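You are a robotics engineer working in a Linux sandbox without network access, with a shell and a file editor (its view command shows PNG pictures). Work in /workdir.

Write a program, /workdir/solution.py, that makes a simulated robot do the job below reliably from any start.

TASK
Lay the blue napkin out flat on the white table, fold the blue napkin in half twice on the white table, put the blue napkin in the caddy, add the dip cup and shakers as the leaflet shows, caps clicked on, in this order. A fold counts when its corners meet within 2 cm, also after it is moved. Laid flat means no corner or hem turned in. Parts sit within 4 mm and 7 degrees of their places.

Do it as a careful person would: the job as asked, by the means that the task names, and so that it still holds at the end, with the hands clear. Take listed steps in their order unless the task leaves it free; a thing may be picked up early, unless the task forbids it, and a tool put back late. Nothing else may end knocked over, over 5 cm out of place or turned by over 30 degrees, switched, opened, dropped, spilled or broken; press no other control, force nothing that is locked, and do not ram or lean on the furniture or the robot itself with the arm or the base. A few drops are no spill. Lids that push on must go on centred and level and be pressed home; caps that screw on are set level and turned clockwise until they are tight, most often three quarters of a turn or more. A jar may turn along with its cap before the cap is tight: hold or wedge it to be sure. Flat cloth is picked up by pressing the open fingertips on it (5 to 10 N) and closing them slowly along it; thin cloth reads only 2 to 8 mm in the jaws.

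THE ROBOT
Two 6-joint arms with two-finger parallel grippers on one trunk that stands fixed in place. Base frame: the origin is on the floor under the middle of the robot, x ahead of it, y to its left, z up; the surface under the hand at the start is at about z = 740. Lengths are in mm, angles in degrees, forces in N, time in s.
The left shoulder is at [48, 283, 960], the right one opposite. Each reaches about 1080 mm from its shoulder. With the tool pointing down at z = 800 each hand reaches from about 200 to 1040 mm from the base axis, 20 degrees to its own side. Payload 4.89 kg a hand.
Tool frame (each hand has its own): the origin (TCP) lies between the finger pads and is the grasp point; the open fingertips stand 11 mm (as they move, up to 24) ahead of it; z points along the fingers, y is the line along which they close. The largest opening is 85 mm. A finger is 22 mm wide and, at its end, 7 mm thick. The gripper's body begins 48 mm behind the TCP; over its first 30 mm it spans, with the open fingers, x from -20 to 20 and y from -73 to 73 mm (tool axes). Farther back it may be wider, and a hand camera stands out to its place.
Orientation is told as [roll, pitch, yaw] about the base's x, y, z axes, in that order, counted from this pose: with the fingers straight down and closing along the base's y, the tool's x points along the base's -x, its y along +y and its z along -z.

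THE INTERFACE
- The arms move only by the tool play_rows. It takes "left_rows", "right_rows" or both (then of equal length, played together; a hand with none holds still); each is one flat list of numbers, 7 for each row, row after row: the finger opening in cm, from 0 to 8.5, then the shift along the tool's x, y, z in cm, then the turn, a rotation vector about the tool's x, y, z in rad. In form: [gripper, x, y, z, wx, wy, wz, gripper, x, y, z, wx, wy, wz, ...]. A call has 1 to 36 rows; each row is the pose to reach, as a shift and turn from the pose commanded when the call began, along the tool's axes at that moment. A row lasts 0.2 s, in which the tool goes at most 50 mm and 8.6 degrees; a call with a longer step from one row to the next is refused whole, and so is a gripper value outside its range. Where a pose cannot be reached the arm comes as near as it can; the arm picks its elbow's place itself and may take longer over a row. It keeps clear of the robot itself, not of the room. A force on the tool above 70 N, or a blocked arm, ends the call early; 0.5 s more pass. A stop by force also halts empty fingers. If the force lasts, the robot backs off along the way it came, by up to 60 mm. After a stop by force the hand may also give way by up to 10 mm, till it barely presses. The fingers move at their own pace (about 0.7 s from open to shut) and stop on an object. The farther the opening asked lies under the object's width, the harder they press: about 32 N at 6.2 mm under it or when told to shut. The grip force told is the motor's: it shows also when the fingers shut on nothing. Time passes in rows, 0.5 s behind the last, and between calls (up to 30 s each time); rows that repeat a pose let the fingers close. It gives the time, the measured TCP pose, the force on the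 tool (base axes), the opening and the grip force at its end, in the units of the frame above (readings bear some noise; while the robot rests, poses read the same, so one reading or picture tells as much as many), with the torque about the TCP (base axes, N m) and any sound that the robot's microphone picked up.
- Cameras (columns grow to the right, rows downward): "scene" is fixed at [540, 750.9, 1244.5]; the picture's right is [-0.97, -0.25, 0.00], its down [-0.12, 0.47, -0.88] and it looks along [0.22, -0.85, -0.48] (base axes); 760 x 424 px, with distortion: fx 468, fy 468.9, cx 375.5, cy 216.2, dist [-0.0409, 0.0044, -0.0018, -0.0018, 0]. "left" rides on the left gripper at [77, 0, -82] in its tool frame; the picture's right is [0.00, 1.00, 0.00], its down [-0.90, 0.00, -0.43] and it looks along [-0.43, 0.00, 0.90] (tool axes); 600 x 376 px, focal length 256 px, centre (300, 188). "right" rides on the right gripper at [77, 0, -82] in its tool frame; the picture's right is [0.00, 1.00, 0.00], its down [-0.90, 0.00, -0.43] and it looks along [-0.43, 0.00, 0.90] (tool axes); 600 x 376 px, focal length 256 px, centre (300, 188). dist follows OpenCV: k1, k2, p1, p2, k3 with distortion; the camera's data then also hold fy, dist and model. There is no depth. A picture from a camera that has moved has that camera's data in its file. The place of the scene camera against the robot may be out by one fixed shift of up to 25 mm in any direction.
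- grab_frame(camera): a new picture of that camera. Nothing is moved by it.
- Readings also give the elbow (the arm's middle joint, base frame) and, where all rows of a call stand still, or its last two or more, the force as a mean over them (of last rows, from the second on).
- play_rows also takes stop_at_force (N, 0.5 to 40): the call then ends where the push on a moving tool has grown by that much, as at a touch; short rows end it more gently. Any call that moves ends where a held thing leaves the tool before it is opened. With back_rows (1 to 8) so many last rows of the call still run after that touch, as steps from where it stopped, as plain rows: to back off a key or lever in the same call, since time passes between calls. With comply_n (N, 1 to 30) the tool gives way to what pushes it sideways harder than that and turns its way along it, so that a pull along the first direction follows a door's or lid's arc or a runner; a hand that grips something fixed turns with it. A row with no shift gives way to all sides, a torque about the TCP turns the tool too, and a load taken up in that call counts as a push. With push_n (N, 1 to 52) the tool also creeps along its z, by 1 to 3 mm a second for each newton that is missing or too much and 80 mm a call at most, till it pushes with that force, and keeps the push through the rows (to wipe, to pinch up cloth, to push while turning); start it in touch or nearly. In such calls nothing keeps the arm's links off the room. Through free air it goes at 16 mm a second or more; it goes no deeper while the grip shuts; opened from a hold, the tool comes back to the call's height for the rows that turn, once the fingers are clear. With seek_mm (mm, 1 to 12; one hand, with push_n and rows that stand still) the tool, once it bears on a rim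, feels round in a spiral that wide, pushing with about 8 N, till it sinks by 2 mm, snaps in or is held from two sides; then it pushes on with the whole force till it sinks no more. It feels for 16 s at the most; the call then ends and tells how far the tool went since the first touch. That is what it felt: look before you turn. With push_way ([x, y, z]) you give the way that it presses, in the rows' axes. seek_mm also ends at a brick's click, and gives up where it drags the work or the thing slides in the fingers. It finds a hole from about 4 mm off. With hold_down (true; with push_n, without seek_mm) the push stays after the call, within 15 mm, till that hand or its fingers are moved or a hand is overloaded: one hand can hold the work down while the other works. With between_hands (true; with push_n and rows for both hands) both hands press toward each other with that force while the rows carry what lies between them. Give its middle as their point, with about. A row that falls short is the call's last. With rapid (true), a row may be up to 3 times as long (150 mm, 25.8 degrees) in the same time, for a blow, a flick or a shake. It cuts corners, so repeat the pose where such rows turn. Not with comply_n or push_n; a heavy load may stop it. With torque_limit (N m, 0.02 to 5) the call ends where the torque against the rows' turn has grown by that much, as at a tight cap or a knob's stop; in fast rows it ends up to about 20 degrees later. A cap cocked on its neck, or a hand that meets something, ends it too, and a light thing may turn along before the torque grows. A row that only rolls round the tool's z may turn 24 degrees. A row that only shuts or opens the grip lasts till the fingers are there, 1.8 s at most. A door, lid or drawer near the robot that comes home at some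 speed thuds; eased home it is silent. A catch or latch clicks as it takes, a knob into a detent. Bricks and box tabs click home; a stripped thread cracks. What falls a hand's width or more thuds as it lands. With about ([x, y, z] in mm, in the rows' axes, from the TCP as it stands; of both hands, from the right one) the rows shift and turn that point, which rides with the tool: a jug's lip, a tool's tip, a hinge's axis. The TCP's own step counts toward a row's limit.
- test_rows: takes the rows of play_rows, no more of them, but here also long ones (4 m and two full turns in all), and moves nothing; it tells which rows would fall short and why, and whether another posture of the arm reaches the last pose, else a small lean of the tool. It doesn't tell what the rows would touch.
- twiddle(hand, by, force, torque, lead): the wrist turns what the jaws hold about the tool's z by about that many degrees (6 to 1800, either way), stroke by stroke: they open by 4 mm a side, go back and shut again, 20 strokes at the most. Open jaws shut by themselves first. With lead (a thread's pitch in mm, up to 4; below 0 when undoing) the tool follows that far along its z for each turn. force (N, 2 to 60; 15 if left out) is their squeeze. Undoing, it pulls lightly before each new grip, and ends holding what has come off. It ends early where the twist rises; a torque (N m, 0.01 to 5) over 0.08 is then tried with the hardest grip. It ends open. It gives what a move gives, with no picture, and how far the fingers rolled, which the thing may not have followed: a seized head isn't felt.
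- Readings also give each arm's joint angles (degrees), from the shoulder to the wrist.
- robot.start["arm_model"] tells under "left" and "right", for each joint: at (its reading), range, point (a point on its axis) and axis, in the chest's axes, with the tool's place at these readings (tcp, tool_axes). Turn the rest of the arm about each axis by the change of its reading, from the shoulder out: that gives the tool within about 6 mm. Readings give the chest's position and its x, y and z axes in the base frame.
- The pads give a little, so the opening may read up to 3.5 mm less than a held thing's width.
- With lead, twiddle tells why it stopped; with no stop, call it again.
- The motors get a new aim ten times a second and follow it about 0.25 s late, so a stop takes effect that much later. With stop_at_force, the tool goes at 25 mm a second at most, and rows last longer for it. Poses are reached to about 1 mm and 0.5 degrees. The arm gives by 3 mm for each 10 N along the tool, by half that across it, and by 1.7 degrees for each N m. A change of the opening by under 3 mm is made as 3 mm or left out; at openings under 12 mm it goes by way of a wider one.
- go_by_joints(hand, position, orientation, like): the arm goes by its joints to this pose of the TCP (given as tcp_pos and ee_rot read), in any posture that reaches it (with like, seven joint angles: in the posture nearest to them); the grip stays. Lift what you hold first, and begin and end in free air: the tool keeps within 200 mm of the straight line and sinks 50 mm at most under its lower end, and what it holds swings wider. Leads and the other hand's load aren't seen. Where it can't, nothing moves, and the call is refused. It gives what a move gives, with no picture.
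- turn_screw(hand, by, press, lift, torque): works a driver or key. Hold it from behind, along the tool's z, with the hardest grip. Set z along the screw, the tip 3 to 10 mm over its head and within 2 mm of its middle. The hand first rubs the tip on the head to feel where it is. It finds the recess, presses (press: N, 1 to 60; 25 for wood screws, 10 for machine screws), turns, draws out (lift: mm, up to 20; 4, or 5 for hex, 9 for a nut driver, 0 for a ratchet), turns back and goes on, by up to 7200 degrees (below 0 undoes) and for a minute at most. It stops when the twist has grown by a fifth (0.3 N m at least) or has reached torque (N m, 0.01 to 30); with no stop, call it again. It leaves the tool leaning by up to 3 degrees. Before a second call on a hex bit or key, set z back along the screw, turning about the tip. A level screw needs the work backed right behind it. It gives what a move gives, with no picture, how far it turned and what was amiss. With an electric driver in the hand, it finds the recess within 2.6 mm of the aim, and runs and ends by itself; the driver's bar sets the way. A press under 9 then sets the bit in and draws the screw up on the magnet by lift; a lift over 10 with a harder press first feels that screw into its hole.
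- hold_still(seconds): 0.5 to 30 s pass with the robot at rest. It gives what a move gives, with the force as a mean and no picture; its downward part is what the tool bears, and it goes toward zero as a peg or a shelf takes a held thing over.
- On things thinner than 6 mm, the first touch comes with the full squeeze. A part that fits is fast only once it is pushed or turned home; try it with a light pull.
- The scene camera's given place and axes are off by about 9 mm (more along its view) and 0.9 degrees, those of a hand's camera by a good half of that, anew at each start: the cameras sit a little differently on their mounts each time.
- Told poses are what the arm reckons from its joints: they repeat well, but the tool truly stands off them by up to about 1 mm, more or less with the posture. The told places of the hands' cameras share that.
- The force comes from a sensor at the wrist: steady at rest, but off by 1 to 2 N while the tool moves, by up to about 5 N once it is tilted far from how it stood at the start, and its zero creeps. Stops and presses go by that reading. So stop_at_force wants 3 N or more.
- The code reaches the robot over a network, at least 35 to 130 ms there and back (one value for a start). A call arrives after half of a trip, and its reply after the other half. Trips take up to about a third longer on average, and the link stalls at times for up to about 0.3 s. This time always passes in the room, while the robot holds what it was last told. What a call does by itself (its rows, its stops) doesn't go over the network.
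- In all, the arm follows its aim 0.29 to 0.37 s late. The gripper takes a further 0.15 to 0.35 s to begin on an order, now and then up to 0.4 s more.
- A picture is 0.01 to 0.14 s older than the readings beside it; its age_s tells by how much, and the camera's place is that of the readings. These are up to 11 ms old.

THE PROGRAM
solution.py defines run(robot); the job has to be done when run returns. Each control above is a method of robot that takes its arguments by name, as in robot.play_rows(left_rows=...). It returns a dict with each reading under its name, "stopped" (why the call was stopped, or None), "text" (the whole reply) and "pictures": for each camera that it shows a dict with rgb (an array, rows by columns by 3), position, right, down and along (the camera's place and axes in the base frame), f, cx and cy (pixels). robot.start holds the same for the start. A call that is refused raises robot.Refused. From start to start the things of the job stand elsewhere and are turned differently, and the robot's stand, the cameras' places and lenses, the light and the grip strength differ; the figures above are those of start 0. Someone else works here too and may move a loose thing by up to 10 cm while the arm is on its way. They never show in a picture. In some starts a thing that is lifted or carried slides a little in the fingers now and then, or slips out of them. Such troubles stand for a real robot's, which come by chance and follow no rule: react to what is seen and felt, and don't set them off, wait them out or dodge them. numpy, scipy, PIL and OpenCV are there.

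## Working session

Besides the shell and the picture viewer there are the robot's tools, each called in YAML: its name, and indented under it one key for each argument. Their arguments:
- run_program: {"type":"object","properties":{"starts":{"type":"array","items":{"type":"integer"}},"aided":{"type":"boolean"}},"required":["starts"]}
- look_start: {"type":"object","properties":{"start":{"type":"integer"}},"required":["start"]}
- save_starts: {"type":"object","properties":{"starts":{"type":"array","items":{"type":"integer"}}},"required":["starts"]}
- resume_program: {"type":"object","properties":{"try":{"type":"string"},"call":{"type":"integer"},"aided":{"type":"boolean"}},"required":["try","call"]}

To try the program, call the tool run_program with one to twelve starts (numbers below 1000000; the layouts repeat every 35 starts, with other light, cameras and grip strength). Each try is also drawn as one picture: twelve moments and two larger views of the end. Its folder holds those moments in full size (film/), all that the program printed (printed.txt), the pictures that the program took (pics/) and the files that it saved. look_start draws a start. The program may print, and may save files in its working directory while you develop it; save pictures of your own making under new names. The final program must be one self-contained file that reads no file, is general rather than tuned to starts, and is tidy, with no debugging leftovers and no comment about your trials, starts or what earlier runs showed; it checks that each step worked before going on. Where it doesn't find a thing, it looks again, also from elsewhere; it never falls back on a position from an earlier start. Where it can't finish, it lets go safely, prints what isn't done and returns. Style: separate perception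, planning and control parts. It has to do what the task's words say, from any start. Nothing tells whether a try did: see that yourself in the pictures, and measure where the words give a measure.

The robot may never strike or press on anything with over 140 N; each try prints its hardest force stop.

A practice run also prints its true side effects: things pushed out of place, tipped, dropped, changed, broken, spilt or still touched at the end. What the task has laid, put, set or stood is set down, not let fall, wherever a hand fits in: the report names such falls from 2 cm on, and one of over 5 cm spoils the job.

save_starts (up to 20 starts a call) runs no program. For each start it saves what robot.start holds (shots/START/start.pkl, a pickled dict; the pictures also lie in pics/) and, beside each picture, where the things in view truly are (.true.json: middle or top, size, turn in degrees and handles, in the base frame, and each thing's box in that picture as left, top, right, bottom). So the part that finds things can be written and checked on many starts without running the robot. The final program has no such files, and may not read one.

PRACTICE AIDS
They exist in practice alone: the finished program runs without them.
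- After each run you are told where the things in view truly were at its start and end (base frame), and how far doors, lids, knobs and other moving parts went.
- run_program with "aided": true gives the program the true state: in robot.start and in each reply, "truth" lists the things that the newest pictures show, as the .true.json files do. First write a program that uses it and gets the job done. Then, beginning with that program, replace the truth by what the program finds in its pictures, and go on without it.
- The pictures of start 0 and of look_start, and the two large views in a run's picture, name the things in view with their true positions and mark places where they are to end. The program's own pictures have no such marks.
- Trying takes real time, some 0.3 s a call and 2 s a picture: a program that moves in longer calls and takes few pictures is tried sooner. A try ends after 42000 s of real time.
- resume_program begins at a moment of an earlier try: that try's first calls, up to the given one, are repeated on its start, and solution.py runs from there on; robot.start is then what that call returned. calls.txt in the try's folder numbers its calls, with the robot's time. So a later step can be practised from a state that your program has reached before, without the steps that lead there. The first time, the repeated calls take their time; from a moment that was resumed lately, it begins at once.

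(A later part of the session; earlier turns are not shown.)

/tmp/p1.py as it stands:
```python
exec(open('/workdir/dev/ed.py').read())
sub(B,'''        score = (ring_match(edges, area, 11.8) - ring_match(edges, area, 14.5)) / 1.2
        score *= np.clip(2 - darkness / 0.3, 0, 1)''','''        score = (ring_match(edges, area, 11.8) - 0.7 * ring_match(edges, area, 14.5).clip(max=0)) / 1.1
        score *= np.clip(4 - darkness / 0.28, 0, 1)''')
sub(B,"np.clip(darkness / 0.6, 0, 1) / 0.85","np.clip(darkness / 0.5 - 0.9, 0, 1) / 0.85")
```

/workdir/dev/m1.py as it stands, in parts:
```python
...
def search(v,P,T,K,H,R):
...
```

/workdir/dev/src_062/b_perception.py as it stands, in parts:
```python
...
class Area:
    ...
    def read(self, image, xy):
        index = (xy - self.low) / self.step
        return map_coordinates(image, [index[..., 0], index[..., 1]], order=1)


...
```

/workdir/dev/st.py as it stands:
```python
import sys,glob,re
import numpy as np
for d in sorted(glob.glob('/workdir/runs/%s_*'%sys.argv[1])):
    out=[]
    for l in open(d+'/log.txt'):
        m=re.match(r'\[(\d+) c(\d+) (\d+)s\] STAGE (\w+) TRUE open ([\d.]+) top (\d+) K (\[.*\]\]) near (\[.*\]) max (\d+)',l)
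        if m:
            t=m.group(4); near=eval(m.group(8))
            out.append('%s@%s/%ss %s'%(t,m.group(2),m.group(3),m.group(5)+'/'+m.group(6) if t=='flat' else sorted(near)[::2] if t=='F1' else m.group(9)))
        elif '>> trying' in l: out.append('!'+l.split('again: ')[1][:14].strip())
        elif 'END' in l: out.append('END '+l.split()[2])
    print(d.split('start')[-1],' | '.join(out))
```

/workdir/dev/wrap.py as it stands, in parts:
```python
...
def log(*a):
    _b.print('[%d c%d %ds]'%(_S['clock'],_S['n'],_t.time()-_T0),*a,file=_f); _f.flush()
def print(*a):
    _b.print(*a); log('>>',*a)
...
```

```bash
cd /workdir; cat src/e_job.py; cat dev/kk.py; cat dev/v8.py; cat dev/wrap.py; cat dev/build.sh
```

```text
# --------------------------------------------------------------------------------------
# The job
# --------------------------------------------------------------------------------------

ROUNDS = 16


class Job:
    def __init__(self, robot):
        self.arms = Arms(robot)
        self.scene = Scene(self.arms)
        self.cloth = ClothHandling(self.arms, self.scene)
        self.parts = PartHandling(self.arms, self.scene)
        self.hem_lays = 0
        self.to_do = ["the napkin folded in the caddy"] + [f"the {kind} seated" for kind in WELLS]
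        self.to_do += [f"the cap on the {kind}" for kind in (SALT, PEPPER)]

    def persist(self, step, handling, tries):
        """Repeat a step until it reports success, putting things down after each setback."""
        for _ in range(tries):
            try:
                if step():
                    return
            except Setback as setback:
                print(f"trying again: {setback}")
                self.make_safe(handling)
        raise GiveUp(f"{tries} tries were not enough for {self.to_do[0]}")

    @staticmethod
    def make_safe(handling):
        for _ in range(3):
            try:
                return handling.recover()
            except Setback as setback:
                print(f"while letting go: {setback}")

    def clear_work_area(self):
        """Stand aside the parts that the napkin would sweep. True once a look finds none."""
        scene = self.scene
        scene.see_napkin()
        all_found = scene.see_parts(everywhere=False)
        moved = False
        while True:
            in_the_way = [part for part in scene.parts if scene.table.is_in_the_way(part)]
            free = [part for part in in_the_way if plan_grip_yaw(scene, part) is not None]
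            if not free:
                break
            part = max(free, key=lambda p: p.xy[1])
            if not can_pick("left", part.xy):
                self.parts.shift("right", part, plan_relay)
            self.parts.shift("left", part, plan_parking)
            moved = True
        covering = scene.napkin.middle[1] > scene.table.work_y + 100
        if covering and (in_the_way or not all_found) and not moved:
            self.persist(self.uncover_parts, self.cloth, 4)
            return False
        return not moved

    def uncover_parts(self):
        self.scene.see_napkin()
        self.cloth.bring_to_middle()
        return True

    def smooth_hems(self):
        """Stroke out the hems of an open napkin where they curl. True if it then lies flat."""
        scene, strokes, covers = self.scene, Counter(), []
        while scene.napkin.is_open():
            covers.append(scene.napkin.cover)
            marks = scene.napkin.hem_marks()
            wipes = plan_smoothing(scene, marks, strokes)
            gaining = len(covers) <= 4 or max(covers[-4:]) > max(covers[:-4]) + 0.004
            dragged_off = abs(scene.napkin.middle[1] - scene.table.work_y) > 65
            if not (wipes and gaining) or dragged_off:
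                return max(mark.short for mark in marks) < 9 and covers[-1] > 0.965
            self.cloth.wipe(wipes)
            scene.see_napkin()
        return False

    def lay_flat(self):
        """One round of spreading. True if the napkin lies flat and ready for folding."""
        scene = self.scene
        if scene.see_napkin().ahead[0] > 0.95 and self.smooth_hems():
            slides = plan_first_overhang(scene.napkin, scene.table)
            if all(can_pinch(scene, hand, way[0]) for hand, way in slides.items()):
                return True
        for pinches in plan_hem_pinches(scene)[:6] if self.hem_lays < 4 else ():
            if self.arms.can_reach(pinches):
                self.hem_lays += 1
                self.cloth.lay_by_hem(pinches)
                return False
        self.hem_lays = 0
        self.cloth.shake_out()
        return False

    def fold_and_stow(self):
        scene, cloth, half = self.scene, self.cloth, NAPKIN_SIDE / 2
        self.persist(self.lay_flat, cloth, ROUNDS)
        crease_side = cloth.fold_first()
        if not scene.see_napkin().fills_rectangle(NAPKIN_SIDE, half, 14):
            raise Setback("the first fold's corners do not meet")
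        cloth.fold_second(crease_side)
        if not scene.see_napkin(TABLE_Z + 6).fills_rectangle(half, half, 16):
            raise Setback("the second fold's corners do not meet")
        self.arms.rest("left")
        scene.see_caddy()
        cloth.lay_in_tray(crease_side)
        scene.napkin = None
        napkin = find_napkin([scene.look("right", viewing_pose(scene.caddy.to_base(TRAY_MIDDLE), 330, 5))],
                             scene.napkin_area(scene.caddy.middle[1]), TRAY_FLOOR + 6)
        if not napkin or abs(scene.caddy.to_local(napkin.outline) - TRAY_MIDDLE).max() > TRAY_HALF + 2:
            raise Setback("the napkin is not inside the tray")
        if not napkin.fills_rectangle(half, half, 18):
            raise Setback("the folds have come apart")
        return True

    def loose_part(self, kind):
        """A part of this kind that stands on the table with room to grip it."""
        scene = self.scene
        for look_again in (False, True):
            if look_again:
                scene.see_parts()
            loose = [part for part in scene.parts if part.kind == kind and part not in scene.seated]
            if loose:
                part = min(loose, key=lambda p: (plan_grip_yaw(scene, p) is None, p.xy[1]))
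                return part
        raise Setback(f"the {kind} was not found")

    def place(self, kind, well, rim, seat):
        """Set a part of this kind on its seat in or over the well, and see that it sits there."""
        scene = self.scene
        part = self.loose_part(kind)
        try:
            self.parts.bring_near(part)
            scene.see_caddy()
            self.parts.insert(part, scene.caddy.to_base(well), rim, seat)
            scene.see_caddy()
            part.xy = self.parts.see_at(kind, scene.caddy.to_base(well), seat)
            if part.xy is None:
                raise Setback(f"the {kind} is not seen in its place")
        except Setback:
            scene.parts = [p for p in scene.parts if p.kind != kind or p in scene.seated]
            raise
        scene.seated.append(part)
        return True

    def click_on(self, well, snaps_before):
        """Press the cap over this well home, unless it has snapped already."""
        if self.arms.snaps_heard == snaps_before:
            self.scene.see_caddy()
            cap = self.parts.see_at(CAP, self.scene.caddy.to_base(well), CAP_FOOT)
            if cap is None:
                raise Setback("the cap is not seen on its shaker")
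            self.parts.press_cap(cap)
        return self.arms.snaps_heard > snaps_before

    def finish(self, step, handling, tries):
        self.persist(step, handling, tries)
        print("done:", self.to_do.pop(0))

    def carry_out(self):
        self.arms.rest()
        self.scene.calibrate()
        self.persist(self.clear_work_area, self.parts, 8)
        self.finish(self.fold_and_stow, self.cloth, 5)
        self.scene.see_parts()
        for kind, well in WELLS.items():
            self.finish(lambda: self.place(kind, well, CADDY_TOP, WELL_FLOOR), self.parts, 5)
        for kind in (SALT, PEPPER):
            snaps, neck = self.arms.snaps_heard, WELL_FLOOR + HEIGHT[kind]
            self.persist(lambda: self.place(CAP, WELLS[kind], neck, CAP_FOOT), self.parts, 5)
            self.finish(lambda: self.click_on(WELLS[kind], snaps), self.parts, 3)
        self.arms.rest()


def run(robot):
    job = Job(robot)
    try:
        job.carry_out()
    except (GiveUp, Setback) as reason:
        job.make_safe(job.parts)
        job.make_safe(job.cloth)
        print(f"stopped: {reason}. Not done: {', '.join(job.to_do) or 'withdrawing the hands'}")
def _K(): return np.array(_S['truth']['blue napkin'][0]['own_corners']).astype(int)
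_k=[0]
def _save(p,name):
    _k[0]+=1; p=cv2.resize(p,(600,376)); cv2.putText(p,name,(5,55),0,0.9,(0,0,255),2); cv2.imwrite('x_%02d.jpg'%_k[0],p)
def shot(arms,name,c):
    _save(arms.robot.grab_frame(camera=c)['pictures'][c]['rgb'][:,:,::-1].copy(),name)
    log(name,[arms.width(h) for h in HANDS],_K().tolist())
def top(name):
    f=sorted(x for x in _os.listdir('.') if x.startswith('nap_'))[-1]
    _save(cv2.copyMakeBorder(cv2.imread(f),0,0,107,107,0),name)
_trace(Scene,'see_far_corner',lambda s,r,h,e,z:(h,e,r,_K().tolist()))
_sc=ClothHandling.scoop
def _sc2(s,T):
    _sc(s,T); log('tips',[t.xy for t in T.values()]); shot(s.arms,'grip','left')
ClothHandling.scoop=_sc2
_dh=ClothHandling.drop_hem
def _dh2(s,T,*a):
    log('tips',[(t.xy,np.array(t.tilt)) for t in T.values()]); shot(s.arms,'end','left'); shot(s.arms,'end','right'); _dh(s,T,*a)
ClothHandling.drop_hem=_dh2
def page(job,n):
    s=job.scene; c=job.cloth
    c.wipe((plan_first_overhang if n==1 else plan_second_overhang)(s.napkin,s.table))
    s.see_napkin(742); top('over%d'%n); log('front',round(s.table.front),s.napkin.square_corners().round().tolist())
    c.turn_page(V['delta%d'%n],740+2*n)
    s.see_napkin(744); top('F%d'%n)
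def tray(job):
    s=job.scene; c=job.cloth
    c.wipe(plan_crease_overhang(s.napkin,s.table)); s.see_napkin(745); top('over3')
    c.lay_in_tray(); s.see_folded(s.caddy.to_base(TRAY_MIDDLE),TRAY_FLOOR+6); top('T')
def stage(tag): log('STAGE',tag,_nt())
def _fs(self):
    s=self.scene; c=self.cloth
    self.persist(self.lay_flat,c,ROUNDS); stage('flat')
    page(self,1); stage('F1'); page(self,2)
    s.see_folded(s.napkin.middle,TABLE_Z+6); stage('F2')
    tray(self); stage('T')
    s.napkin=None
    return True
Job.fold_and_stow=_fs


# ---- dev logging
import time as _t, traceback as _tb, builtins as _b, os as _os
_T0=_t.time(); _S={'clock':0,'n':0,'truth':{}, 'pic':0}
_f=open('log.txt','a')
np.set_printoptions(precision=1,suppress=True,linewidth=250)
def log(*a):
    _b.print('[%d c%d %ds]'%(_S['clock'],_S['n'],_t.time()-_T0),*a,file=_f); _f.flush()
def print(*a):
    _b.print(*a); log('>>',*a)
def _nt():
    t=_S['truth'].get('blue napkin')
    if not t: return ''
    K=np.array(t[0]['own_corners']); D=norm(K[:,None]-K[None])
    return 'TRUE open %.2f top %d K %s near %s max %.0f'%(t[0]['lies_open'],t[0]['top_z'],K.astype(int).tolist(),np.sort(D,1)[:,1].round().astype(int).tolist(),D.max())
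class _R:
    def __init__(s,r): s.r=r; s.start=r.start; s.Refused=r.Refused
    def __getattr__(s,k):
        f=getattr(s.r,k)
        def g(**kw):
            rep=f(**kw); _S['n']+=1; _S['clock']=rep.get('clock',_S['clock']) or _S['clock']
            T={}
            for t in rep.get('truth') or []:
                if 'centre' in t: T.setdefault(t['name'],[]).append(t)
            _S['truth'].update(T)
            if k=='grab_frame': _S['pic']+=1
            for l in rep['text'].split('\n'):
                if not l.startswith(('left_','right_','chest','clock','left joints','right joints','truth','every row')) and 'hardest press' not in l and 'stops so far' not in l and k!='grab_frame' and 'as much as was asked' not in l and l.strip(): log('   note:',k,l[:200])
            return rep
        return g
def _trace(cls,name,after=None):
    f=getattr(cls,name)
    def g(self,*a,**k):
        r=f(self,*a,**k)
        log(name,*(after(self,r,*a,**k) if after else ()))
        return r
    setattr(cls,name,g)
def _err(kind,xy):
    T=_S['truth'].get(kind)
    if not T or xy is None: return ''
    t=min(T,key=lambda t:norm(np.array(t['centre'][:2])-xy)); return 'err%s z%d tilt%s'%(xy-t['centre'][:2],t['centre'][2],t['tilt'])
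_fn=find_napkin
def find_napkin(views,area,*a):
    n=_fn(views,area,*a)
    if n is not None and area.cells.shape[0]>300:
        log('napkin',n.middle,'size',n.size,'ang %.0f'%np.degrees(np.arcsin(n.ahead[1])),'sides',n.sides(),'cover %.3f'%(n.cover),_nt())
        P,W=map(np.array,zip(*(v.from_above(area,*(a or (742,))) for v in views)))
        im=np.take_along_axis(P,W.argmax(0)[None,:,:,None],0)[0].clip(0,255).astype(np.uint8)[:,:,::-1].copy()
        for p in (n.outline[::6]-area.low).astype(int): im[p[0],p[1]]=(0,255,255)
        c=int(np.clip(n.middle[1]-area.low[1]-260,0,im.shape[1]-520))
        cv2.imwrite('nap_%03d.jpg'%_S['n'],im[:460,c:c+520][::-1,::-1])
    return n
_pp=pinpoint
def pinpoint(view,part,within):
    r=_pp(view,part,within); log('pinpoint',part.kind,r,_err(part.kind,r)); return r
_trace(Scene,'calibrate',lambda s,r:(s.caddy,s.table,s.mounts))
_trace(Scene,'see_caddy',lambda s,r:(s.caddy.middle,round(s.caddy.angle,2)))
_trace(Scene,'see_parts',lambda s,r,**k:(r,s.table.left_end,[(p.kind[:3],*p.xy.astype(int).tolist()) for p in s.parts]))
_trace(ClothHandling,'pinch',lambda s,r,p,*a,**k:[(h,s.arms.pose(h).xy,round(q.yaw),s.arms.width(h)) for h,q in p.items()])
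for _n in('lay_by_hem','shake_out','turn_page','lay_in_tray','heap_in_middle','recover'): _trace(ClothHandling,_n)
_trace(ClothHandling,'wipe',lambda s,r,w:[(h,a[0].xy,a[-1].xy,round(a[0].yaw)) for h,a in w.items()])
_trace(ClothHandling,'shut',lambda s,r,hs,**k:[(h,s.arms.width(h)) for h in hs])
_hm=Napkin.hem_marks
def _hm2(s):
    M=_hm(s); g=np.array([m.short for m in M]).round().astype(int); log('   marks far',g[:6],'near',g[6:12],'left',g[12:16],'right',g[16:20],'corners',g[20:]); return M
Napkin.hem_marks=_hm2
_trace(ClothHandling,'pull_taut',lambda s,r,*a:(round(r),))
_trace(PartHandling,'set_down',lambda s,r,h,p,g,y:(h,p.kind,g,y,_err(p.kind,g)))
_trace(PartHandling,'insert',lambda s,r,p,xy,*a:(p.kind,_err(p.kind,xy)))
_trace(PartHandling,'press_cap',lambda s,r,xy:(s.arms.snaps_heard,_err(CAP,xy)))
_run=run
def run(robot):
    _S['key']=int(round(robot.start['left_tcp_pos'][0]*10))
    if 'variant' in globals(): variant(_S['key'])
    try: (globals().get('custom') or _run)(_R(robot))
    except Exception:
        log(_tb.format_exc()); _b.print('EXC')
    log('END',_nt())
class _Late(BaseException): pass
LIMIT=3000
_ga=_R.__getattr__
def _ga2(s,k):
    if _t.time()-_T0>LIMIT: raise _Late()
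    return _ga(s,k)
_R.__getattr__=_ga2
_run2=run
def run(robot):
    try: _run2(robot)
    except _Late: log('END late',_nt()); _b.print('out of dev time')
#!/bin/bash
# usage: build.sh [final | extra dev files]
cd /workdir
if [ "$1" == final ]; then cat src/[a-e]_*.py > solution.py; else cat src/[a-e]_*.py dev/wrap.py "$@" > solution.py; fi
python3 -c "import ast;ast.parse(open('solution.py').read())"; wc -l solution.py
```

```bash
cd /workdir; python3 dev/st.py 061 2>&1 | tail -40; python3 dev/sg.py 061 2>&1 | tail -50; cat dev/off.py; ls -d */ | tr '\n' ' ' | cut -c1-600; ls tries 2>/dev/null | tail -3
```

```text
100 flat@236/1056s 0.99/753 | F1@269/1169s [7, 16] | F2@310/1305s 25 | T@344/1465s 74 | END 1796s]
101 flat@173/631s 0.97/755 | F1@208/790s [5, 6] | F2@249/1010s 15 | T@282/1184s 10 | !the pepper sha | !the pepper sha | !the pepper sha | !the pepper sha | !the pepper sha | END 2573s]
102 !the salt shake | flat@183/680s 0.98/752 | F1@216/816s [6, 8] | F2@256/1017s 12 | T@289/1191s 9 | END 1494s]
103 flat@410/1730s 0.98/756 | F1@443/1836s [1, 16] | F2@484/1990s 17 | T@519/2163s 11 | END 2488s]
104 flat@199/770s 0.97/754 | F1@231/913s [2, 14] | F2@271/1063s 11 | !a hand fell sh | flat@531/2372s 0.97/753 | F1@564/2484s [23, 25] | F2@604/2630s 35 | !a hand fell sh | flat@783/3636s 0.98/749 | F1@816/3806s [5, 12] | !the fingers to | flat@935/4771s 0.97/754 | F1@969/4912s [6, 21] | F2@1009/5089s 26 | !a hand fell sh | flat@1135/5934s 0.98/753 | F1@1168/6036s [28, 59] | !the fingers to | END 6128s]
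105 flat@149/545s 0.98/753 | F1@182/678s [2, 8] | F2@223/887s 17 | T@255/1077s 13 | !the pepper sha | !the pepper sha | !the pepper sha | !the pepper sha | !the pepper sha | END 2268s]
106 flat@171/700s 0.98/753 | F1@206/843s [3, 13] | F2@247/1049s 17 | T@280/1217s 6 | !the dip cup is | !the dip cup is | !the dip cup wa | !the dip cup wa | !the dip cup wa | END 2306s]
107 flat@142/657s 0.96/753 | F1@177/798s [4, 10] | F2@219/1001s 22 | T@252/1178s 8 | !the pepper sha | !the pepper sha | !the pepper sha | !the pepper sha | !the pepper sha | END 2579s]
109 flat@154/709s 0.98/753 | F1@190/875s [2, 4] | F2@230/1049s 13 | T@263/1215s 7 | END 1499s]
110 flat@159/628s 0.98/753 | F1@193/763s [1, 10] | F2@235/971s 9 | T@267/1143s 10 | !the dip cup is | !the pepper sha | !the pepper sha | !the pepper sha | !the pepper sha | !the pepper sha | END 2597s]
111 flat@129/548s 0.98/753 | F1@163/691s [1, 2] | F2@204/896s 14 | T@238/1094s 8 | !the dip cup is | !the pepper sha | !the pepper sha | !the pepper sha | !the pepper sha | !the pepper sha | END 2539s]
121 flat@226/831s 1.00/752 | F1@260/984s [3, 23] | F2@301/1156s 17 | T@334/1324s 9 | !stopped in row | END 1659s]
100 w[1.6, 2.9] ov 20 16 F1 L(  6,-13) R(  5,  1) | w[1.9, 1.9] ov  3 F2 ( 18, -4) max 25 | w[3.1, 8.4] ov 21 T ( 18,  6) max 74
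101 w[1.6, 1.6] ov 15 22 F1 L(  5, -4) R(  4,  3) | w[2.3, 2.0] ov  9 F2 ( 12,  2) max 15 | w[11.2, 3.2] ov 26 T (  0, -9) max 10
102 w[1.5, 1.5] ov  9 14 F1 L(  1,  2) R(  6, -1) | w[1.9, 1.9] ov 15 F2 (  8,  5) max 12 | w[3.4, 3.0] ov 25 T (  1,  3) max 9
103 w[1.6, 1.6] ov 11 14 F1 L(  1, -1) R(  6,  2) | w[1.9, 1.9] ov 14 F2 (  7,  7) max 17 | w[2.8, 3.1] ov 24 T (  2,  5) max 11
104 w[1.6, 1.6] ov 17 10 F1 L( -1, -1) R(-11,  7) | w[2.0, 2.0] ov 10 F2 (  8, -2) max 11 | 
104 w[1.6, 1.6] ov 14 10 F1 L(-23,  0) R(-25, -1) | w[2.0, 2.3] ov 13 F2 (  4, -9) max 35 | 
104 w[1.6, 1.6] ov 15 13 F1 L( -5, -1) R( -2,  3) | 
104 w[1.6, 1.6] ov 18 14 F1 L(-13,-10) R(  0,  6) | w[2.3, 2.0] ov 11 F2 ( 11, -7) max 26 | 
104 w[1.6, 1.6] ov 48 12 F1 L(-58,  4) R(-12, 21) | 
105 w[1.6, 1.6] ov  9 22 F1 L( -2, -8) R(  1,  1) | w[2.0, 2.0] ov 11 F2 ( 12,  0) max 17 | w[10.8, 3.6] ov 27 T (  0, -8) max 13
106 w[1.6, 1.6] ov 11  9 F1 L(-10, -3) R(  3, -1) | w[2.4, 2.0] ov 12 F2 (  8,  2) max 17 | w[4.0, 3.6] ov 25 T (  3,  2) max 6
107 w[1.6, 1.6] ov  9 13 F1 L( -2,  1) R(  8,  2) | w[2.0, 2.4] ov 13 F2 ( 10, 10) max 22 | w[5.2, 4.0] ov 22 T (  2,  6) max 8
109 w[1.6, 1.6] ov  9 29 F1 L( -4, -1) R(  0, -1) | w[2.0, 2.0] ov 12 F2 (  3,  6) max 13 | w[8.4, 3.6] ov 21 T (  0,  5) max 7
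110 w[1.6, 1.6] ov  8 21 F1 L(-10,  1) R(  0, -1) | w[2.3, 2.0] ov 12 F2 ( -2,  0) max 9 | w[3.2, 3.6] ov 21 T (  0,  5) max 10
111 w[1.5, 1.5] ov  6 13 F1 L( -1,  0) R( -1,  1) | w[2.4, 2.0] ov 10 F2 ( 10,  0) max 14 | w[10.8, 3.3] ov 27 T (  3, -4) max 8
121 w[2.1, 1.6] ov 20  9 F1 L(-11, -3) R( -1,  3) | w[2.1, 2.1] ov 10 F2 (  8, -4) max 17 | w[5.3, 4.4] ov 25 T ( -4,  0) max 9
# offline helpers: load a run's pictures
import pickle,glob,time,json,re,os,sys
exec(''.join(open(f).read() for f in sorted(glob.glob('/workdir/src/[a-e]_*.py'))))
np.set_printoptions(precision=1,suppress=True,linewidth=220)
class S: pass
def grabs(d): return [int(l.split()[0]) for l in open(d+'/calls.txt') if 'grab_frame' in l]
def mounts(d):
    l=[l for l in open(d+'/log.txt') if 'calibrate' in l][0]
    m={h:np.array(eval(re.search(r"'%s': array\((\[.*?\])"%h,l).group(1))) for h in HANDS}
    c=eval(re.search(r"middle=array\((\[.*?\])",l).group(1))
    return m,Caddy(vec(*c),0),Table(504,c[1]+930,c[1]+358)
def load(d,call,m):
    F=sorted((f for f in glob.glob(d+'/pics/*.png') if '/000_' not in f),key=lambda f:int(os.path.basename(f).split('_')[0])); f=F[grabs(d).index(call)]
    p=json.load(open(f[:-4]+'.json')); p['rgb']=cv2.imread(f)[:,:,::-1]; h='left' if 'left' in f else 'right'
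    return View(h,p,m[h])
def scene_at(d,call,z=742,n=2):
    m,c,t=mounts(d); G=grabs(d); i=G.index(call); V=[load(d,k,m) for k in G[i-n+1:i+1]]
    s=S(); s.table=t; s.caddy=c; s.parts=[]; y=V[0].position[1]; s.views=V
    s.area=Area((496,y-420),(1044,y+420)); s.napkin=find_napkin(V,s.area,z); return s
def picture(s,z=742):
    P,W=map(np.array,zip(*(v.from_above(s.area,z) for v in s.views)))
    return np.take_along_axis(P,W.argmax(0)[None,:,:,None],0)[0].clip(0,255).astype(np.uint8)[:,:,::-1].copy()
def px(s,p): return tuple(int(v) for v in (p-s.area.low)[::-1])
def crop(s,im,text,w=480,h=400):
    c=int(np.clip(s.napkin.middle[1]-s.area.low[1]-w/2,0,im.shape[1]-w)); im=im[:h,c:c+w][::-1,::-1].copy()
    cv2.putText(im,text,(4,20),0,0.7,(0,0,255),2); return im
def sheet(ims,cols,sc,out='dev/a.jpg'):
    ims=[cv2.resize(i,None,fx=sc,fy=sc,interpolation=cv2.INTER_AREA) for i in ims]
    while len(ims)%cols: ims.append(ims[0]*0)
    cv2.imwrite(out,np.vstack([np.hstack(ims[i:i+cols]) for i in range(0,len(ims),cols)]),[1,88])
def draw_pinch(s,im,pose,col=(0,0,255)):
    c=left_of(heading(pose.yaw)); a=heading(pose.yaw)
    for g in(-1,1): cv2.line(im,px(s,pose.xy+g*c*(pose.opening/2+3)-11*a),px(s,pose.xy+g*c*(pose.opening/2+3)+11*a),col,5)
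__pycache__/ dev/ pics/ runs/ shots/ src/ start0/ 
```

```bash
cd /workdir; cat dev/pp.py; cat dev/p1.py; cat dev/ed.py; cat dev/st.py; cat dev/sg.py; ls runs | tail -30 | tr '\n' ' '; df -h . | tail -1; nproc
```

```text
exec(open('/workdir/dev/off.py').read())
from collections import defaultdict
R=defaultdict(list); ims=[]
def neck(view,area,top):
    rgb,seen=view.from_above(area,top); light=brightness(rgb)
    e=edge_field(light,area,0.012)
    return (ring_match(e,area,11.8)-0.7*ring_match(e,area,14.5).clip(max=0))/1.3, ring_mean(light,area,13)-np.log(np.quantile(view.grey,0.9)+15), rgb
for d in sorted(glob.glob('/workdir/runs/062_*')):
    m,c,t=mounts(d); L=open(d+'/log.txt').read().split('\n')
    for i,l in enumerate(L):
        g=re.search(r' c(\d+) .*(BACK|SEATED|pinpoint) ?(-?\d+)? (pepper|salt) shaker',l)
        if not g: continue
        call=int(g.group(1)); v=load(d,call,m); seated=g.group(2)=='SEATED'; back=int(g.group(3) or 0)
        top=818 if seated else 810
        # truth: from the json beside the picture
        F=sorted((f for f in glob.glob(d+'/pics/*.png') if '/000_' not in f),key=lambda f:int(os.path.basename(f).split('_')[0]))
        ax=v.axes[:2,1]; guess=v.position[:2]-unit(ax)*0+unit(ax)*(77+back)
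        a=Area(guess-55,guess+55,0.5); s,lv,rgb=neck(v,a,top); s=s*(norm(a.cells-guess)<10)
        k=np.unravel_index(s.argmax(),s.shape); near=norm(a.cells-a.place(k))<3
        p=np.average(a.cells[near],0,np.maximum(s[near]-0.7*s.max(),0)+1e-9)
        old=pinpoint(v,Part(g.group(4)+' shaker',guess,top-70),10); e=re.search(r'err\[(.*?)\]',l)
        err=p-(old-vec(*map(float,e.group(1).split()))) if e and old is not None else vec(np.nan,np.nan)
        R[g.group(4),seated,back].append([s.max(),lv[k],*err])
for k in sorted(R):
    a=np.array(R[k]); print(k,len(a),'score',np.sort(a[:,0])[[0,1,2,len(a)//2]].round(2).tolist(),'light',np.sort(a[:,1])[[0,1,-2,-1]].round(2).tolist(),'err',np.nanmean(a[:,2:],0),np.nanstd(a[:,2:],0),np.nanmax(abs(a[:,2:]),0))
LIMIT=1500
def inhand(s,hand,part,tag):
    s.arms.robot.grab_frame(camera=hand); p=s.arms.pose(hand)
    T=_S['truth'].get(part.kind); t=min(T,key=lambda t:norm(np.array(t['centre'][:2])-p.xy))
    d=np.array(t['centre'])-p.position()+(0,0,GRIP_HEIGHT[part.kind]-HEIGHT[part.kind]/2)
    log('INHAND',tag,hand,part.kind,d,'tilt',t['tilt'],'w',s.arms.width(hand),'z',round(p.z,1))
_ch=PartHandling.check_hold
def _ch2(s,hand,part): inhand(s,hand,part,'hold'); _ch(s,hand,part)
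PartHandling.check_hold=_ch2
_pk=PartHandling.pick
def _pk2(s,hand,part,yaw):
    if hand=='right':
        s.arms.rest('left')
        for back in (-77,-40):
            r=_pp(s.scene.look(hand,Pose(part.xy-back*heading(yaw),max(part.top+62,860),yaw)),part,14); log('BACK',back,part.kind,_err(part.kind,r))
    _pk(s,hand,part,yaw)
PartHandling.pick=_pk2
def _ins(self,part,xy,rim,seat):
    arms=self.arms
    self.pick('right',part,SEATING_YAW)
    above=self.carry('right',part,xy,SEATING_YAW,rim+20)
    arms.go_exactly('right',above)
    gap=lambda: arms.pose('right').z-GRIP_HEIGHT[part.kind]-seat
    t=arms.go('right',above.raised(seat-rim-25),stop_at_force=4,step=2); log('TOUCH',part.kind,t,round(gap(),1)); inhand(self,'right',part,'touch')
    if gap()>0.75*(rim-seat):
        arms.push('right',10,seek_mm=5); log('SEEK',round(gap(),1)); inhand(self,'right',part,'seek')
    self.let_go('right'); part.xy=xy; part.foot=seat
PartHandling.insert=_ins
def custom(robot):
    job=Job(robot); s=job.scene
    job.arms.rest(); s.calibrate(); s.see_napkin(); s.see_parts()
    def put(kind,well,rim,seat):
        part=job.loose_part(kind)
        try:
            job.parts.bring_near(part); s.see_caddy(); job.parts.insert(part,s.caddy.to_base(well),rim,seat)
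        except Setback:
            s.parts=[p for p in s.parts if p.kind!=kind or p in s.seated]; raise
        s.seated.append(part); s.see_caddy()
        for back in (-77,-40,0):
            r=_pp(s.look('right',Pose(part.xy-back*heading(90),seat+HEIGHT[kind]+70,90)),part,8); log('SEATED',back,kind,_err(kind,r))
        return True
    for kind,well in WELLS.items(): job.persist(lambda:put(kind,well,CADDY_TOP,WELL_FLOOR),job.parts,3)
    for kind in (SALT,PEPPER): job.persist(lambda:put(CAP,WELLS[kind],WELL_FLOOR+70,CAP_FOOT),job.parts,3)
import sys
def sub(f,a,b,n=1):
    p='/workdir/'+f; s=open(p).read()
    assert s.count(a)>=1,(f,a[:60])
    assert n!=1 or s.count(a)==1,('many',f,a[:60])
    open(p,'w').write(s.replace(a,b))
def between(f,a,b,new):
    p='/workdir/'+f; s=open(p).read(); i=s.index(a); j=s.index(b,i+1) if b else len(s)
    open(p,'w').write(s[:i]+new+s[j:])
A,B,C,D,J='src/a_head.py','src/b_perception.py','src/c_planning.py','src/d_control.py','src/e_job.py'
import sys,glob,re
import numpy as np
for d in sorted(glob.glob('/workdir/runs/%s_*'%sys.argv[1])):
    out=[]
    for l in open(d+'/log.txt'):
        m=re.match(r'\[(\d+) c(\d+) (\d+)s\] STAGE (\w+) TRUE open ([\d.]+) top (\d+) K (\[.*\]\]) near (\[.*\]) max (\d+)',l)
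        if m:
            t=m.group(4); near=eval(m.group(8))
            out.append('%s@%s/%ss %s'%(t,m.group(2),m.group(3),m.group(5)+'/'+m.group(6) if t=='flat' else sorted(near)[::2] if t=='F1' else m.group(9)))
        elif '>> trying' in l: out.append('!'+l.split('again: ')[1][:14].strip())
        elif 'END' in l: out.append('END '+l.split()[2])
    print(d.split('start')[-1],' | '.join(out))
import sys,glob,re
import numpy as np
np.set_printoptions(linewidth=250,suppress=True)
def K(l): return np.array(eval(re.search(r'(\[\[\d+, -?\d+, \d+\], \[.*?\]\])',l).group(1)),float)
f=lambda v:'(%3d,%3d)'%tuple(np.round(v[:2]))
for pre in sys.argv[1:]:
  for d in sorted(glob.glob('/workdir/runs/%s_*'%pre)):
    n=0; o=''
    for l in open(d+'/log.txt'):
        if 'STAGE flat' in l:
            if o: print(d[-3:],o)
            k=K(l); near=np.argsort(k[:,0])[:2]; far=np.argsort(k[:,0])[2:]
            near=near[np.argsort(-k[near,1])]; far=far[np.argsort(-k[far,1])]; o=''; n=0
        elif '] front' in l: front=float(l.split('front ')[1].split()[0])
        elif '] grip' in l:
            n+=1; k=K(l); w=re.search(r'grip (\[.*?\])',l).group(1)
            if n==1: o+='w%s ov %2d %2d '%(w,*(front-(k[far,0]-330)))
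            if n==2:
                top=np.argsort(k[:,0])[:2]; bot=np.argsort(k[:,0])[2:]
                o+='w%s ov %2d '%(w,front-(k[bot,0].max()-330))
            if n==3: o+='w%s ov %2d '%(w,front-(k[:,0].mean()-163))
        elif 'STAGE F1' in l: k=K(l); o+='F1 L%s R%s | '%(f(k[near[0]]-k[far[0]]),f(k[near[1]]-k[far[1]]))
        elif 'STAGE F2' in l: k=K(l); o+='F2 %s max %s | '%(f(k[top].mean(0)-k[bot].mean(0)),l.split()[-1])
        elif 'STAGE T' in l: k=K(l); o+='T %s max %s'%(f((k[top].mean(0)-k[bot].mean(0))*[-1,1,1]),l.split()[-1])
    print(d[-3:],o)
057_start121 057_start122 057_start123 058_start108 059_start108 060_start108 061_start100 061_start101 061_start102 061_start103 061_start104 061_start105 061_start106 061_start107 061_start109 061_start110 061_start111 061_start121 062_start105 062_start106 062_start110 062_start111 062_start112 062_start113 062_start114 062_start115 062_start116 062_start117 062_start118 062_start121 /dev/vda        252G  7.7G   74G  10% /
2
```

```bash
cd /workdir; python3 dev/pp.py 2>&1 | tail -14; python3 - <<'E'
import glob,re,numpy as np
from collections import defaultdict
R=defaultdict(list)
for d in sorted(glob.glob('runs/062_*')):
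    for l in open(d+'/log.txt'):
        g=re.search(r'\] (BACK|SEATED|pinpoint) ?(-?\d+)? (dip cup|salt shaker|pepper shaker|shaker cap)(.*)',l)
        if g:
            e=re.search(r'err\[(.*?)\]',l)
            R[g.group(3),g.group(1),g.group(2)].append(list(map(float,e.group(1).split())) if e else [np.nan]*2)
for k in sorted(R,key=str):
    a=np.array(R[k]); print(k,len(a),'miss',np.isnan(a[:,0]).sum(),np.nanmean(a,0).round(1),np.nanstd(a,0).round(1),np.nanmax(abs(a),0).round(1))
E
grep -h -E "TOUCH|SEEK" runs/062_*/log.txt | sed 's/^\[[^]]*\]//' | sort | uniq -c | sort -k2,4 | awk '{$1=$1};1' | tr '\n' ';'
```

```text
('pepper', False, -77) 15 score [0.6, 0.61, 0.63, 0.78] light [-1.32, -1.16, -0.64, -0.45] err [ 0.  -0.6] [0.6 0.8] [1.1 1.6]
('pepper', False, -40) 15 score [0.25, 0.32, 0.37, 0.53] light [-1.98, -1.81, -0.38, -0.36] err [-1.   0.4] [2.5 3.8] [6.4 9.9]
('pepper', False, 0) 27 score [0.3, 0.41, 0.43, 0.72] light [-1.71, -1.66, -0.26, -0.24] err [-0.4 -0.1] [1.3 1.3] [3.6 3.8]
('pepper', True, -77) 12 score [0.5, 0.59, 0.61, 0.81] light [-1.74, -1.69, -1.57, -1.57] err [ 0.5 -0.4] [0.3 0.6] [1.  1.5]
('pepper', True, -40) 12 score [0.32, 0.33, 0.33, 0.41] light [-1.64, -1.6, -1.33, -1.33] err [0.8 3.6] [3.  4.3] [ 6.5 12.6]
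('pepper', True, 0) 12 score [0.77, 0.77, 0.79, 0.82] light [-1.37, -1.34, -1.18, -1.17] err [0.1 0.1] [0.5 0.4] [0.9 1.1]
('salt', False, -77) 14 score [0.3, 0.82, 1.0, 1.04] light [-0.14, -0.12, 0.04, 0.08] err [-0.2 -0.4] [0.7 0.4] [1.4 1.3]
('salt', False, -40) 14 score [0.41, 0.97, 1.0, 1.14] light [-0.49, -0.42, -0.02, -0.01] err [ 0.  -0.2] [0.7 0.4] [1.2 1.1]
('salt', False, 0) 19 score [0.75, 0.75, 0.76, 0.78] light [-0.63, -0.57, -0.15, -0.05] err [-0.2 -0.1] [1.1 0.7] [3.  1.5]
('salt', True, -77) 12 score [1.27, 1.28, 1.28, 1.29] light [-0.42, -0.39, -0.28, -0.27] err [ 0.1 -0. ] [0.4 0.8] [0.9 2. ]
('salt', True, -40) 12 score [0.39, 1.13, 1.16, 1.22] light [-1.21, -0.57, -0.45, -0.43] err [ 0.1 -0.1] [0.4 0.8] [1.  1.7]
('salt', True, 0) 12 score [0.49, 0.76, 0.76, 0.77] light [-0.78, -0.58, -0.47, -0.45] err [0.3 0. ] [0.5 0.7] [1.2 1.7]
('dip cup', 'BACK', '-40') 12 miss 0 [ 0.4 -0.4] [0.7 0.5] [1.6 1.1]
('dip cup', 'BACK', '-77') 12 miss 0 [ 0.3 -0.2] [0.6 0.5] [1.3 1.2]
('dip cup', 'SEATED', '-40') 12 miss 0 [ 0.2 -0.5] [0.5 0.7] [0.9 1.8]
('dip cup', 'SEATED', '-77') 12 miss 0 [ 0.2 -0.4] [0.5 0.8] [1.1 1.9]
('dip cup', 'SEATED', '0') 12 miss 0 [ 0.1 -0.4] [0.6 0.7] [0.9 1.5]
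('dip cup', 'pinpoint', None) 21 miss 0 [-0.3 -0.2] [1.4 1.1] [3.8 3.5]
('pepper shaker', 'BACK', '-40') 15 miss 3 [ 0.1 -0.6] [0.6 1.4] [1.8 3.5]
('pepper shaker', 'BACK', '-77') 15 miss 0 [0.6 0.4] [0.9 1. ] [2.2 3.2]
('pepper shaker', 'SEATED', '-40') 12 miss 0 [-0.8 -0.1] [0.5 0.6] [1.7 1.3]
('pepper shaker', 'SEATED', '-77') 12 miss 7 [-0.1  0.1] [0.3 0.6] [0.4 0.9]
('pepper shaker', 'SEATED', '0') 12 miss 4 [-0.5  0. ] [0.5 0.4] [1.3 0.8]
('pepper shaker', 'pinpoint', None) 27 miss 6 [-0.   0.5] [1.  1.5] [2.1 3.7]
('salt shaker', 'BACK', '-40') 14 miss 0 [-0.1 -0.1] [0.7 0.6] [1.2 1.3]
('salt shaker', 'BACK', '-77') 14 miss 0 [-0.2 -0.2] [0.7 0.8] [1.4 2.3]
('salt shaker', 'SEATED', '-40') 12 miss 1 [ 0.1 -0.1] [0.4 0.8] [1.  1.7]
('salt shaker', 'SEATED', '-77') 12 miss 1 [ 0.1 -0. ] [0.4 0.8] [0.9 2. ]
('salt shaker', 'SEATED', '0') 12 miss 1 [0.3 0. ] [0.5 0.7] [1.2 1.7]
('salt shaker', 'pinpoint', None) 19 miss 0 [-0.2 -0.1] [1.1 0.7] [3.  1.5]
('shaker cap', 'BACK', '-40') 27 miss 0 [ 0.2 -0.1] [0.6 0.7] [1.6 1.5]
('shaker cap', 'BACK', '-77') 27 miss 20 [ 0.1 -0.1] [0.3 0.7] [0.5 1. ]
('shaker cap', 'SEATED', '-40') 24 miss 9 [0.1 0.7] [0.8 0.7] [1.9 2.4]
('shaker cap', 'SEATED', '-77') 24 miss 0 [ 0.2 -0.1] [0.5 0.7] [1.2 1.6]
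('shaker cap', 'SEATED', '0') 24 miss 0 [0.2 1.1] [0.6 0.6] [1.3 2.4]
('shaker cap', 'pinpoint', None) 41 miss 0 [-0.2 -0.1] [1.  1.1] [2.6 3.3]
1 SEEK -0.6;1 SEEK -0.7;1 SEEK -0.9;1 SEEK -1.2;1 SEEK -2.6;1 SEEK 0.0;1 SEEK 0.3;1 SEEK 0.5;2 SEEK 0.7;1 SEEK 0.8;2 SEEK 0.9;2 SEEK 1.1;1 SEEK 1.2;1 SEEK 1.3;1 SEEK 1.4;1 SEEK 1.5;1 SEEK 1.8;1 SEEK 3.6;1 TOUCH dip cup True -0.1;1 TOUCH dip cup True -0.3;1 TOUCH dip cup True -0.4;1 TOUCH dip cup True -0.7;1 TOUCH dip cup True 13.4;1 TOUCH dip cup True 14.6;1 TOUCH dip cup True 18.0;2 TOUCH dip cup True 0.4;3 TOUCH dip cup True -0.2;1 TOUCH pepper shaker True -0.1;1 TOUCH pepper shaker True -0.2;1 TOUCH pepper shaker True -0.7;1 TOUCH pepper shaker True 0.1;1 TOUCH pepper shaker True 0.3;1 TOUCH pepper shaker True 16.0;1 TOUCH pepper shaker True 16.1;1 TOUCH pepper shaker True 16.7;1 TOUCH pepper shaker True 17.3;1 TOUCH pepper shaker True 18.7;1 TOUCH pepper shaker True 3.1;1 TOUCH pepper shaker True 8.6;1 TOUCH salt shaker True -0.5;1 TOUCH salt shaker True 0.2;1 TOUCH salt shaker True 0.8;1 TOUCH salt shaker True 1.1;1 TOUCH salt shaker True 16.1;1 TOUCH salt shaker True 16.6;1 TOUCH salt shaker True 17.5;1 TOUCH salt shaker True 21.0;2 TOUCH salt shaker True -0.1;2 TOUCH salt shaker True 0.0;1 TOUCH shaker cap True -0.7;1 TOUCH shaker cap True 1.1;1 TOUCH shaker cap True 1.4;1 TOUCH shaker cap True 1.5;1 TOUCH shaker cap True 1.6;1 TOUCH shaker cap True 1.8;1 TOUCH shaker cap True 10.0;1 TOUCH shaker cap True 2.0;1 TOUCH shaker cap True 5.4;1 TOUCH shaker cap True 7.6;1 TOUCH shaker cap True 7.7;1 TOUCH shaker cap True 7.8;1 TOUCH shaker cap True 7.9;1 TOUCH shaker cap True 8.1;1 TOUCH shaker cap True 8.5;1 TOUCH shaker cap True 8.6;1 TOUCH shaker cap True 8.7;1 TOUCH shaker cap True 9.9;2 TOUCH shaker cap True 1.0;4 TOUCH shaker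 cap True 1.7;
```

```bash
cd /workdir; grep -n -E "insert|dip cup|see_caddy|note" runs/061_start106/log.txt | sed -n 1,40p | cut -c1-260 | tail -22; grep -n -B2 -A3 seek runs/061_start106/calls.txt | cut -c1-200 | head -20
```

```text
36:[386 c179 734s]    note: play_rows stopped in row 2 (right hand): the held thing left the tool; the commanded pose is now the measured one
76:[619 c295 1241s] pinpoint dip cup [648.2 430.9] err[-1.8 -2.1] z762 tilt0
77:[625 c298 1244s] >> trying again: the dip cup is not in the fingers
79:[649 c314 1266s] pinpoint dip cup [702.4 466.5] err[-1.6 -2.5] z762 tilt0
80:[667 c321 1280s] set_down left dip cup [673.4 -97. ] 0 err[-2.6  0. ] z762 tilt0
81:[671 c323 1282s] see_caddy [ 688.3 -365.1] 0.1
82:[679 c326 1286s] pinpoint dip cup [675.2 -96.5] err[-0.8  0.5] z762 tilt0
83:[700 c338 1307s]    note: play_rows the right tool went since the first touch: [0.0, -2.5, -10.2]
84:[700 c338 1307s]    note: play_rows stopped in row 6 (right hand): it sank and bears again, or is held from two sides; the commanded pose is now the measured one
85:[704 c340 1309s] insert dip cup err[ -4.7 -20.9] z786 tilt91
86:[708 c342 1312s] see_caddy [ 691.  -366.5] -0.87
87:[711 c344 1314s] pinpoint dip cup None 
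88:[713 c346 1316s] pinpoint dip cup None 
89:[713 c346 1316s] >> trying again: the dip cup is not seen in its place
91:[829 c399 1659s] >> trying again: the dip cup was not found
93:[964 c449 1982s] >> trying again: the dip cup was not found
95:[1100 c499 2288s] >> trying again: the dip cup was not found
97:[1132 c500 2306s] >> stopped: 5 tries were not enough for the dip cup seated. Not done: the dip cup seated, the salt shaker seated, the pepper shaker seated, the cap on the salt shaker, the cap on the pepper shaker
```

```bash
cd /workdir; cat > dev/sh.py <<'E'
import sys,glob,re
import numpy as np
for d in sorted(glob.glob('/workdir/runs/%s_*'%sys.argv[1])):
    L=open(d+'/log.txt').read().split('\n'); o=''; on=False
    for i,l in enumerate(L):
        if 'STAGE flat' in l:
            if o: print(o)
            on=True; o=d[-3:]
        g=re.search(r' c(\d+) .*napkin \[(.*?)\] size \[(.*?)\] ang (\S+) .*cover (\S+) .*near (\[.*\]) max (\d+)',l)
        if g and on:
            m=list(map(float,g.group(2).split())); s=list(map(float,g.group(3).split()))
            o+=' |c%s %3dx%3d a%s n%d f%.2f'%(g.group(1),s[0],s[1],g.group(4),m[0]-s[0]/2-504,float(g.group(5))*333**2/s[0]/s[1])
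        if 'STAGE T' in l or 'trying' in l: on=False
    print(o)
E
python3 dev/sh.py 061
```

```text
100 |c248 330x333 a1 n-13 f0.96 |c268 165x344 a0 n91 f0.92 |c281 341x170 a1 n-13 f0.94 |c301 176x171 a-2 n111 f0.94 |c310 175x168 a-3 n109 f0.93 |c322 173x169 a-0 n-17 f0.94 |c344 199x181 a-7 n49 f0.82
101 |c187 331x336 a-1 n-16 f0.97 |c207 166x341 a-0 n93 f0.94 |c220 337x166 a0 n-14 f0.97 |c240 168x171 a1 n100 f0.94 |c249 168x167 a2 n100 f0.94 |c260 170x170 a0 n-20 f0.95 |c282 167x171 a-1 n75 f0.93
102 |c195 335x335 a0 n-14 f0.97 |c215 168x337 a1 n96 f0.95 |c227 331x169 a0 n-14 f0.97 |c247 165x171 a3 n97 f0.93 |c256 166x169 a3 n99 f0.93 |c267 168x167 a0 n-22 f0.95 |c289 167x170 a1 n71 f0.95
103 |c422 334x334 a-0 n-16 f0.96 |c442 166x341 a-1 n95 f0.92 |c455 339x168 a1 n-16 f0.93 |c475 167x170 a-4 n106 f0.94 |c484 167x167 a-3 n105 f0.95 |c497 169x167 a-1 n-22 f0.95 |c519 166x170 a1 n70 f0.95
104 |c210 335x336 a1 n-16 f0.96 |c230 166x343 a0 n94 f0.94 |c242 339x167 a0 n-16 f0.96 |c262 167x171 a3 n107 f0.96 |c271 168x167 a3 n105 f0.96
104 |c543 330x332 a0 n-13 f0.97 |c563 175x338 a1 n99 f0.95 |c575 335x175 a-1 n-14 f0.96 |c595 167x182 a7 n112 f0.89 |c604 166x178 a6 n109 f0.91
104 |c795 329x334 a1 n-10 f0.96 |c815 159x355 a2 n103 f0.89 |c828 341x159 a-1 n-9 f0.92
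104 |c948 333x335 a0 n-16 f0.96 |c968 170x338 a1 n87 f0.93 |c980 336x169 a0 n-16 f0.95 |c1000 177x172 a4 n103 f0.94 |c1009 176x166 a5 n101 f0.96
104 |c1147 330x334 a5 n-29 f0.92 |c1167 189x343 a5 n80 f0.89 |c1179 344x190 a-4 n-18 f0.89
105 |c161 335x338 a-1 n-13 f0.96 |c181 168x337 a-3 n95 f0.94 |c194 336x167 a0 n-14 f0.96 |c214 170x172 a0 n103 f0.91 |c223 167x169 a-1 n103 f0.95 |c233 169x168 a0 n-21 f0.96 |c255 167x172 a-1 n71 f0.94
106 |c185 333x338 a0 n-12 f0.97 |c205 171x338 a-1 n97 f0.94 |c218 335x167 a0 n-14 f0.95 |c238 166x172 a2 n103 f0.94 |c247 167x167 a2 n102 f0.95 |c258 167x166 a0 n-18 f0.96 |c280 166x168 a0 n68 f0.97
107 |c156 334x334 a-0 n-13 f0.96 |c176 165x345 a0 n100 f0.93 |c190 339x168 a0 n-15 f0.95 |c210 170x174 a-11 n112 f0.92 |c219 171x173 a-11 n115 f0.90 |c230 171x175 a0 n-23 f0.93 |c252 168x168 a1 n69 f0.96
109 |c169 335x332 a-1 n-16 f0.97 |c189 167x340 a1 n93 f0.95 |c201 337x167 a0 n-17 f0.96 |c221 168x170 a-4 n93 f0.95 |c230 167x167 a-4 n93 f0.94 |c241 167x167 a-1 n-19 f0.96 |c263 168x167 a0 n67 f0.94
110 |c172 334x336 a-1 n-18 f0.96 |c192 171x340 a-2 n93 f0.92 |c206 336x168 a-0 n-17 f0.94 |c226 166x172 a-2 n88 f0.94 |c235 166x166 a-1 n89 f0.95 |c245 168x170 a-0 n-21 f0.94 |c267 166x169 a-2 n71 f0.94
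111 |c142 336x331 a-1 n-13 f0.97 |c162 166x338 a-3 n96 f0.94 |c175 336x164 a0 n-12 f0.96 |c195 166x171 a0 n105 f0.94 |c204 166x166 a0 n103 f0.95 |c216 167x167 a0 n-20 f0.95 |c238 167x168 a-2 n74 f0.94
121 |c239 335x338 a0 n-15 f0.96 |c259 167x339 a-1 n101 f0.95 |c272 335x169 a-0 n-15 f0.96 |c292 164x175 a1 n102 f0.94 |c301 167x168 a2 n103 f0.95 |c312 170x171 a-1 n-23 f0.95 |c334 167x170 a-1 n70 f0.96
```

```bash
cd /workdir; for d in runs/061_*; do echo -n "${d: -3} "; grep -E "\] (grip|end) " $d/log.txt | sed -E 's/.*\] (grip|end) (\[[^]]*\]).*/\1\2/' | uniq | head -6 | tr '\n' ' '; echo; done; ls runs/061_start100 | tr '\n' ' ' | cut -c1-900; cat dev/mont.py
```

```text
100 grip[1.6, 2.9] end[1.6, 1.9] grip[1.9, 1.9] end[1.9, 1.9] grip[3.1, 8.4] end[3.6, 2.4] 
101 grip[1.6, 1.6] end[1.6, 1.6] grip[2.3, 2.0] end[2.3, 2.0] grip[11.2, 3.2] end[11.2, 3.2] 
102 grip[1.5, 1.5] end[1.5, 1.5] grip[1.9, 1.9] end[1.9, 1.9] grip[3.4, 3.0] end[2.7, 4.2] 
103 grip[1.6, 1.6] end[1.6, 1.6] grip[1.9, 1.9] end[1.9, 1.9] grip[2.8, 3.1] end[2.8, 3.1] 
104 grip[1.6, 1.6] end[1.6, 1.6] grip[2.0, 2.0] end[2.0, 2.3] grip[1.6, 1.6] end[1.6, 1.6] 
105 grip[1.6, 1.6] end[1.6, 1.6] grip[2.0, 2.0] end[2.0, 2.0] grip[10.8, 3.6] end[10.8, 2.8] 
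106 grip[1.6, 1.6] end[1.6, 1.6] grip[2.4, 2.0] end[2.0, 2.0] grip[4.0, 3.6] end[2.8, 2.8] 
107 grip[1.6, 1.6] end[1.6, 1.6] grip[2.0, 2.4] end[2.4, 2.0] grip[5.2, 4.0] end[5.2, 3.2] 
109 grip[1.6, 1.6] end[1.6, 1.6] grip[2.0, 2.0] end[2.4, 2.0] grip[8.4, 3.6] end[3.2, 3.2] 
110 grip[1.6, 1.6] end[1.6, 1.6] grip[2.3, 2.0] end[2.3, 2.0] grip[3.2, 3.6] end[2.9, 4.4] 
111 grip[1.5, 1.5] end[1.5, 1.5] grip[2.4, 2.0] end[2.0, 2.0] grip[10.8, 3.3] end[10.8, 2.9] 
121 grip[2.1, 1.6] end[2.1, 1.6] grip[2.1, 2.1] end[2.1, 2.1] grip[5.3, 4.4] end[3.2, 3.9] 
calls.txt film film.png log.txt nap_023.jpg nap_028.jpg nap_078.jpg nap_095.jpg nap_107.jpg nap_120.jpg nap_135.jpg nap_152.jpg nap_164.jpg nap_175.jpg nap_186.jpg nap_197.jpg nap_214.jpg nap_225.jpg nap_235.jpg nap_248.jpg nap_268.jpg nap_281.jpg nap_301.jpg nap_310.jpg nap_322.jpg nap_344.jpg pics printed.txt solution.py x_01.jpg x_02.jpg x_03.jpg x_04.jpg x_05.jpg x_06.jpg x_07.jpg x_08.jpg x_09.jpg x_10.jpg x_11.jpg x_12.jpg x_13.jpg x_14.jpg x_15.jpg 
import sys,cv2,numpy as np
# usage: mont.py out cols scale files...
out,cols,sc=sys.argv[1],int(sys.argv[2]),float(sys.argv[3])
ims=[]
for f in sys.argv[4:]:
    im=cv2.imread(f)
    if im is None: continue
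    im=cv2.resize(im,None,fx=sc,fy=sc,interpolation=cv2.INTER_CUBIC if sc>1 else cv2.INTER_AREA)
    cv2.putText(im,f.split('/')[-1][:-4],(4,14),0,0.45,(0,255,0),1); ims.append(im)
H=max(i.shape[0] for i in ims);W=max(i.shape[1] for i in ims)
rows=(len(ims)+cols-1)//cols
M=np.zeros((H*rows,W*cols,3),np.uint8)
for k,i in enumerate(ims): M[k//cols*H:k//cols*H+i.shape[0],k%cols*W:k%cols*W+i.shape[1]]=i
cv2.imwrite(out,M,[1,90] if out.endswith('jpg') else [])
```

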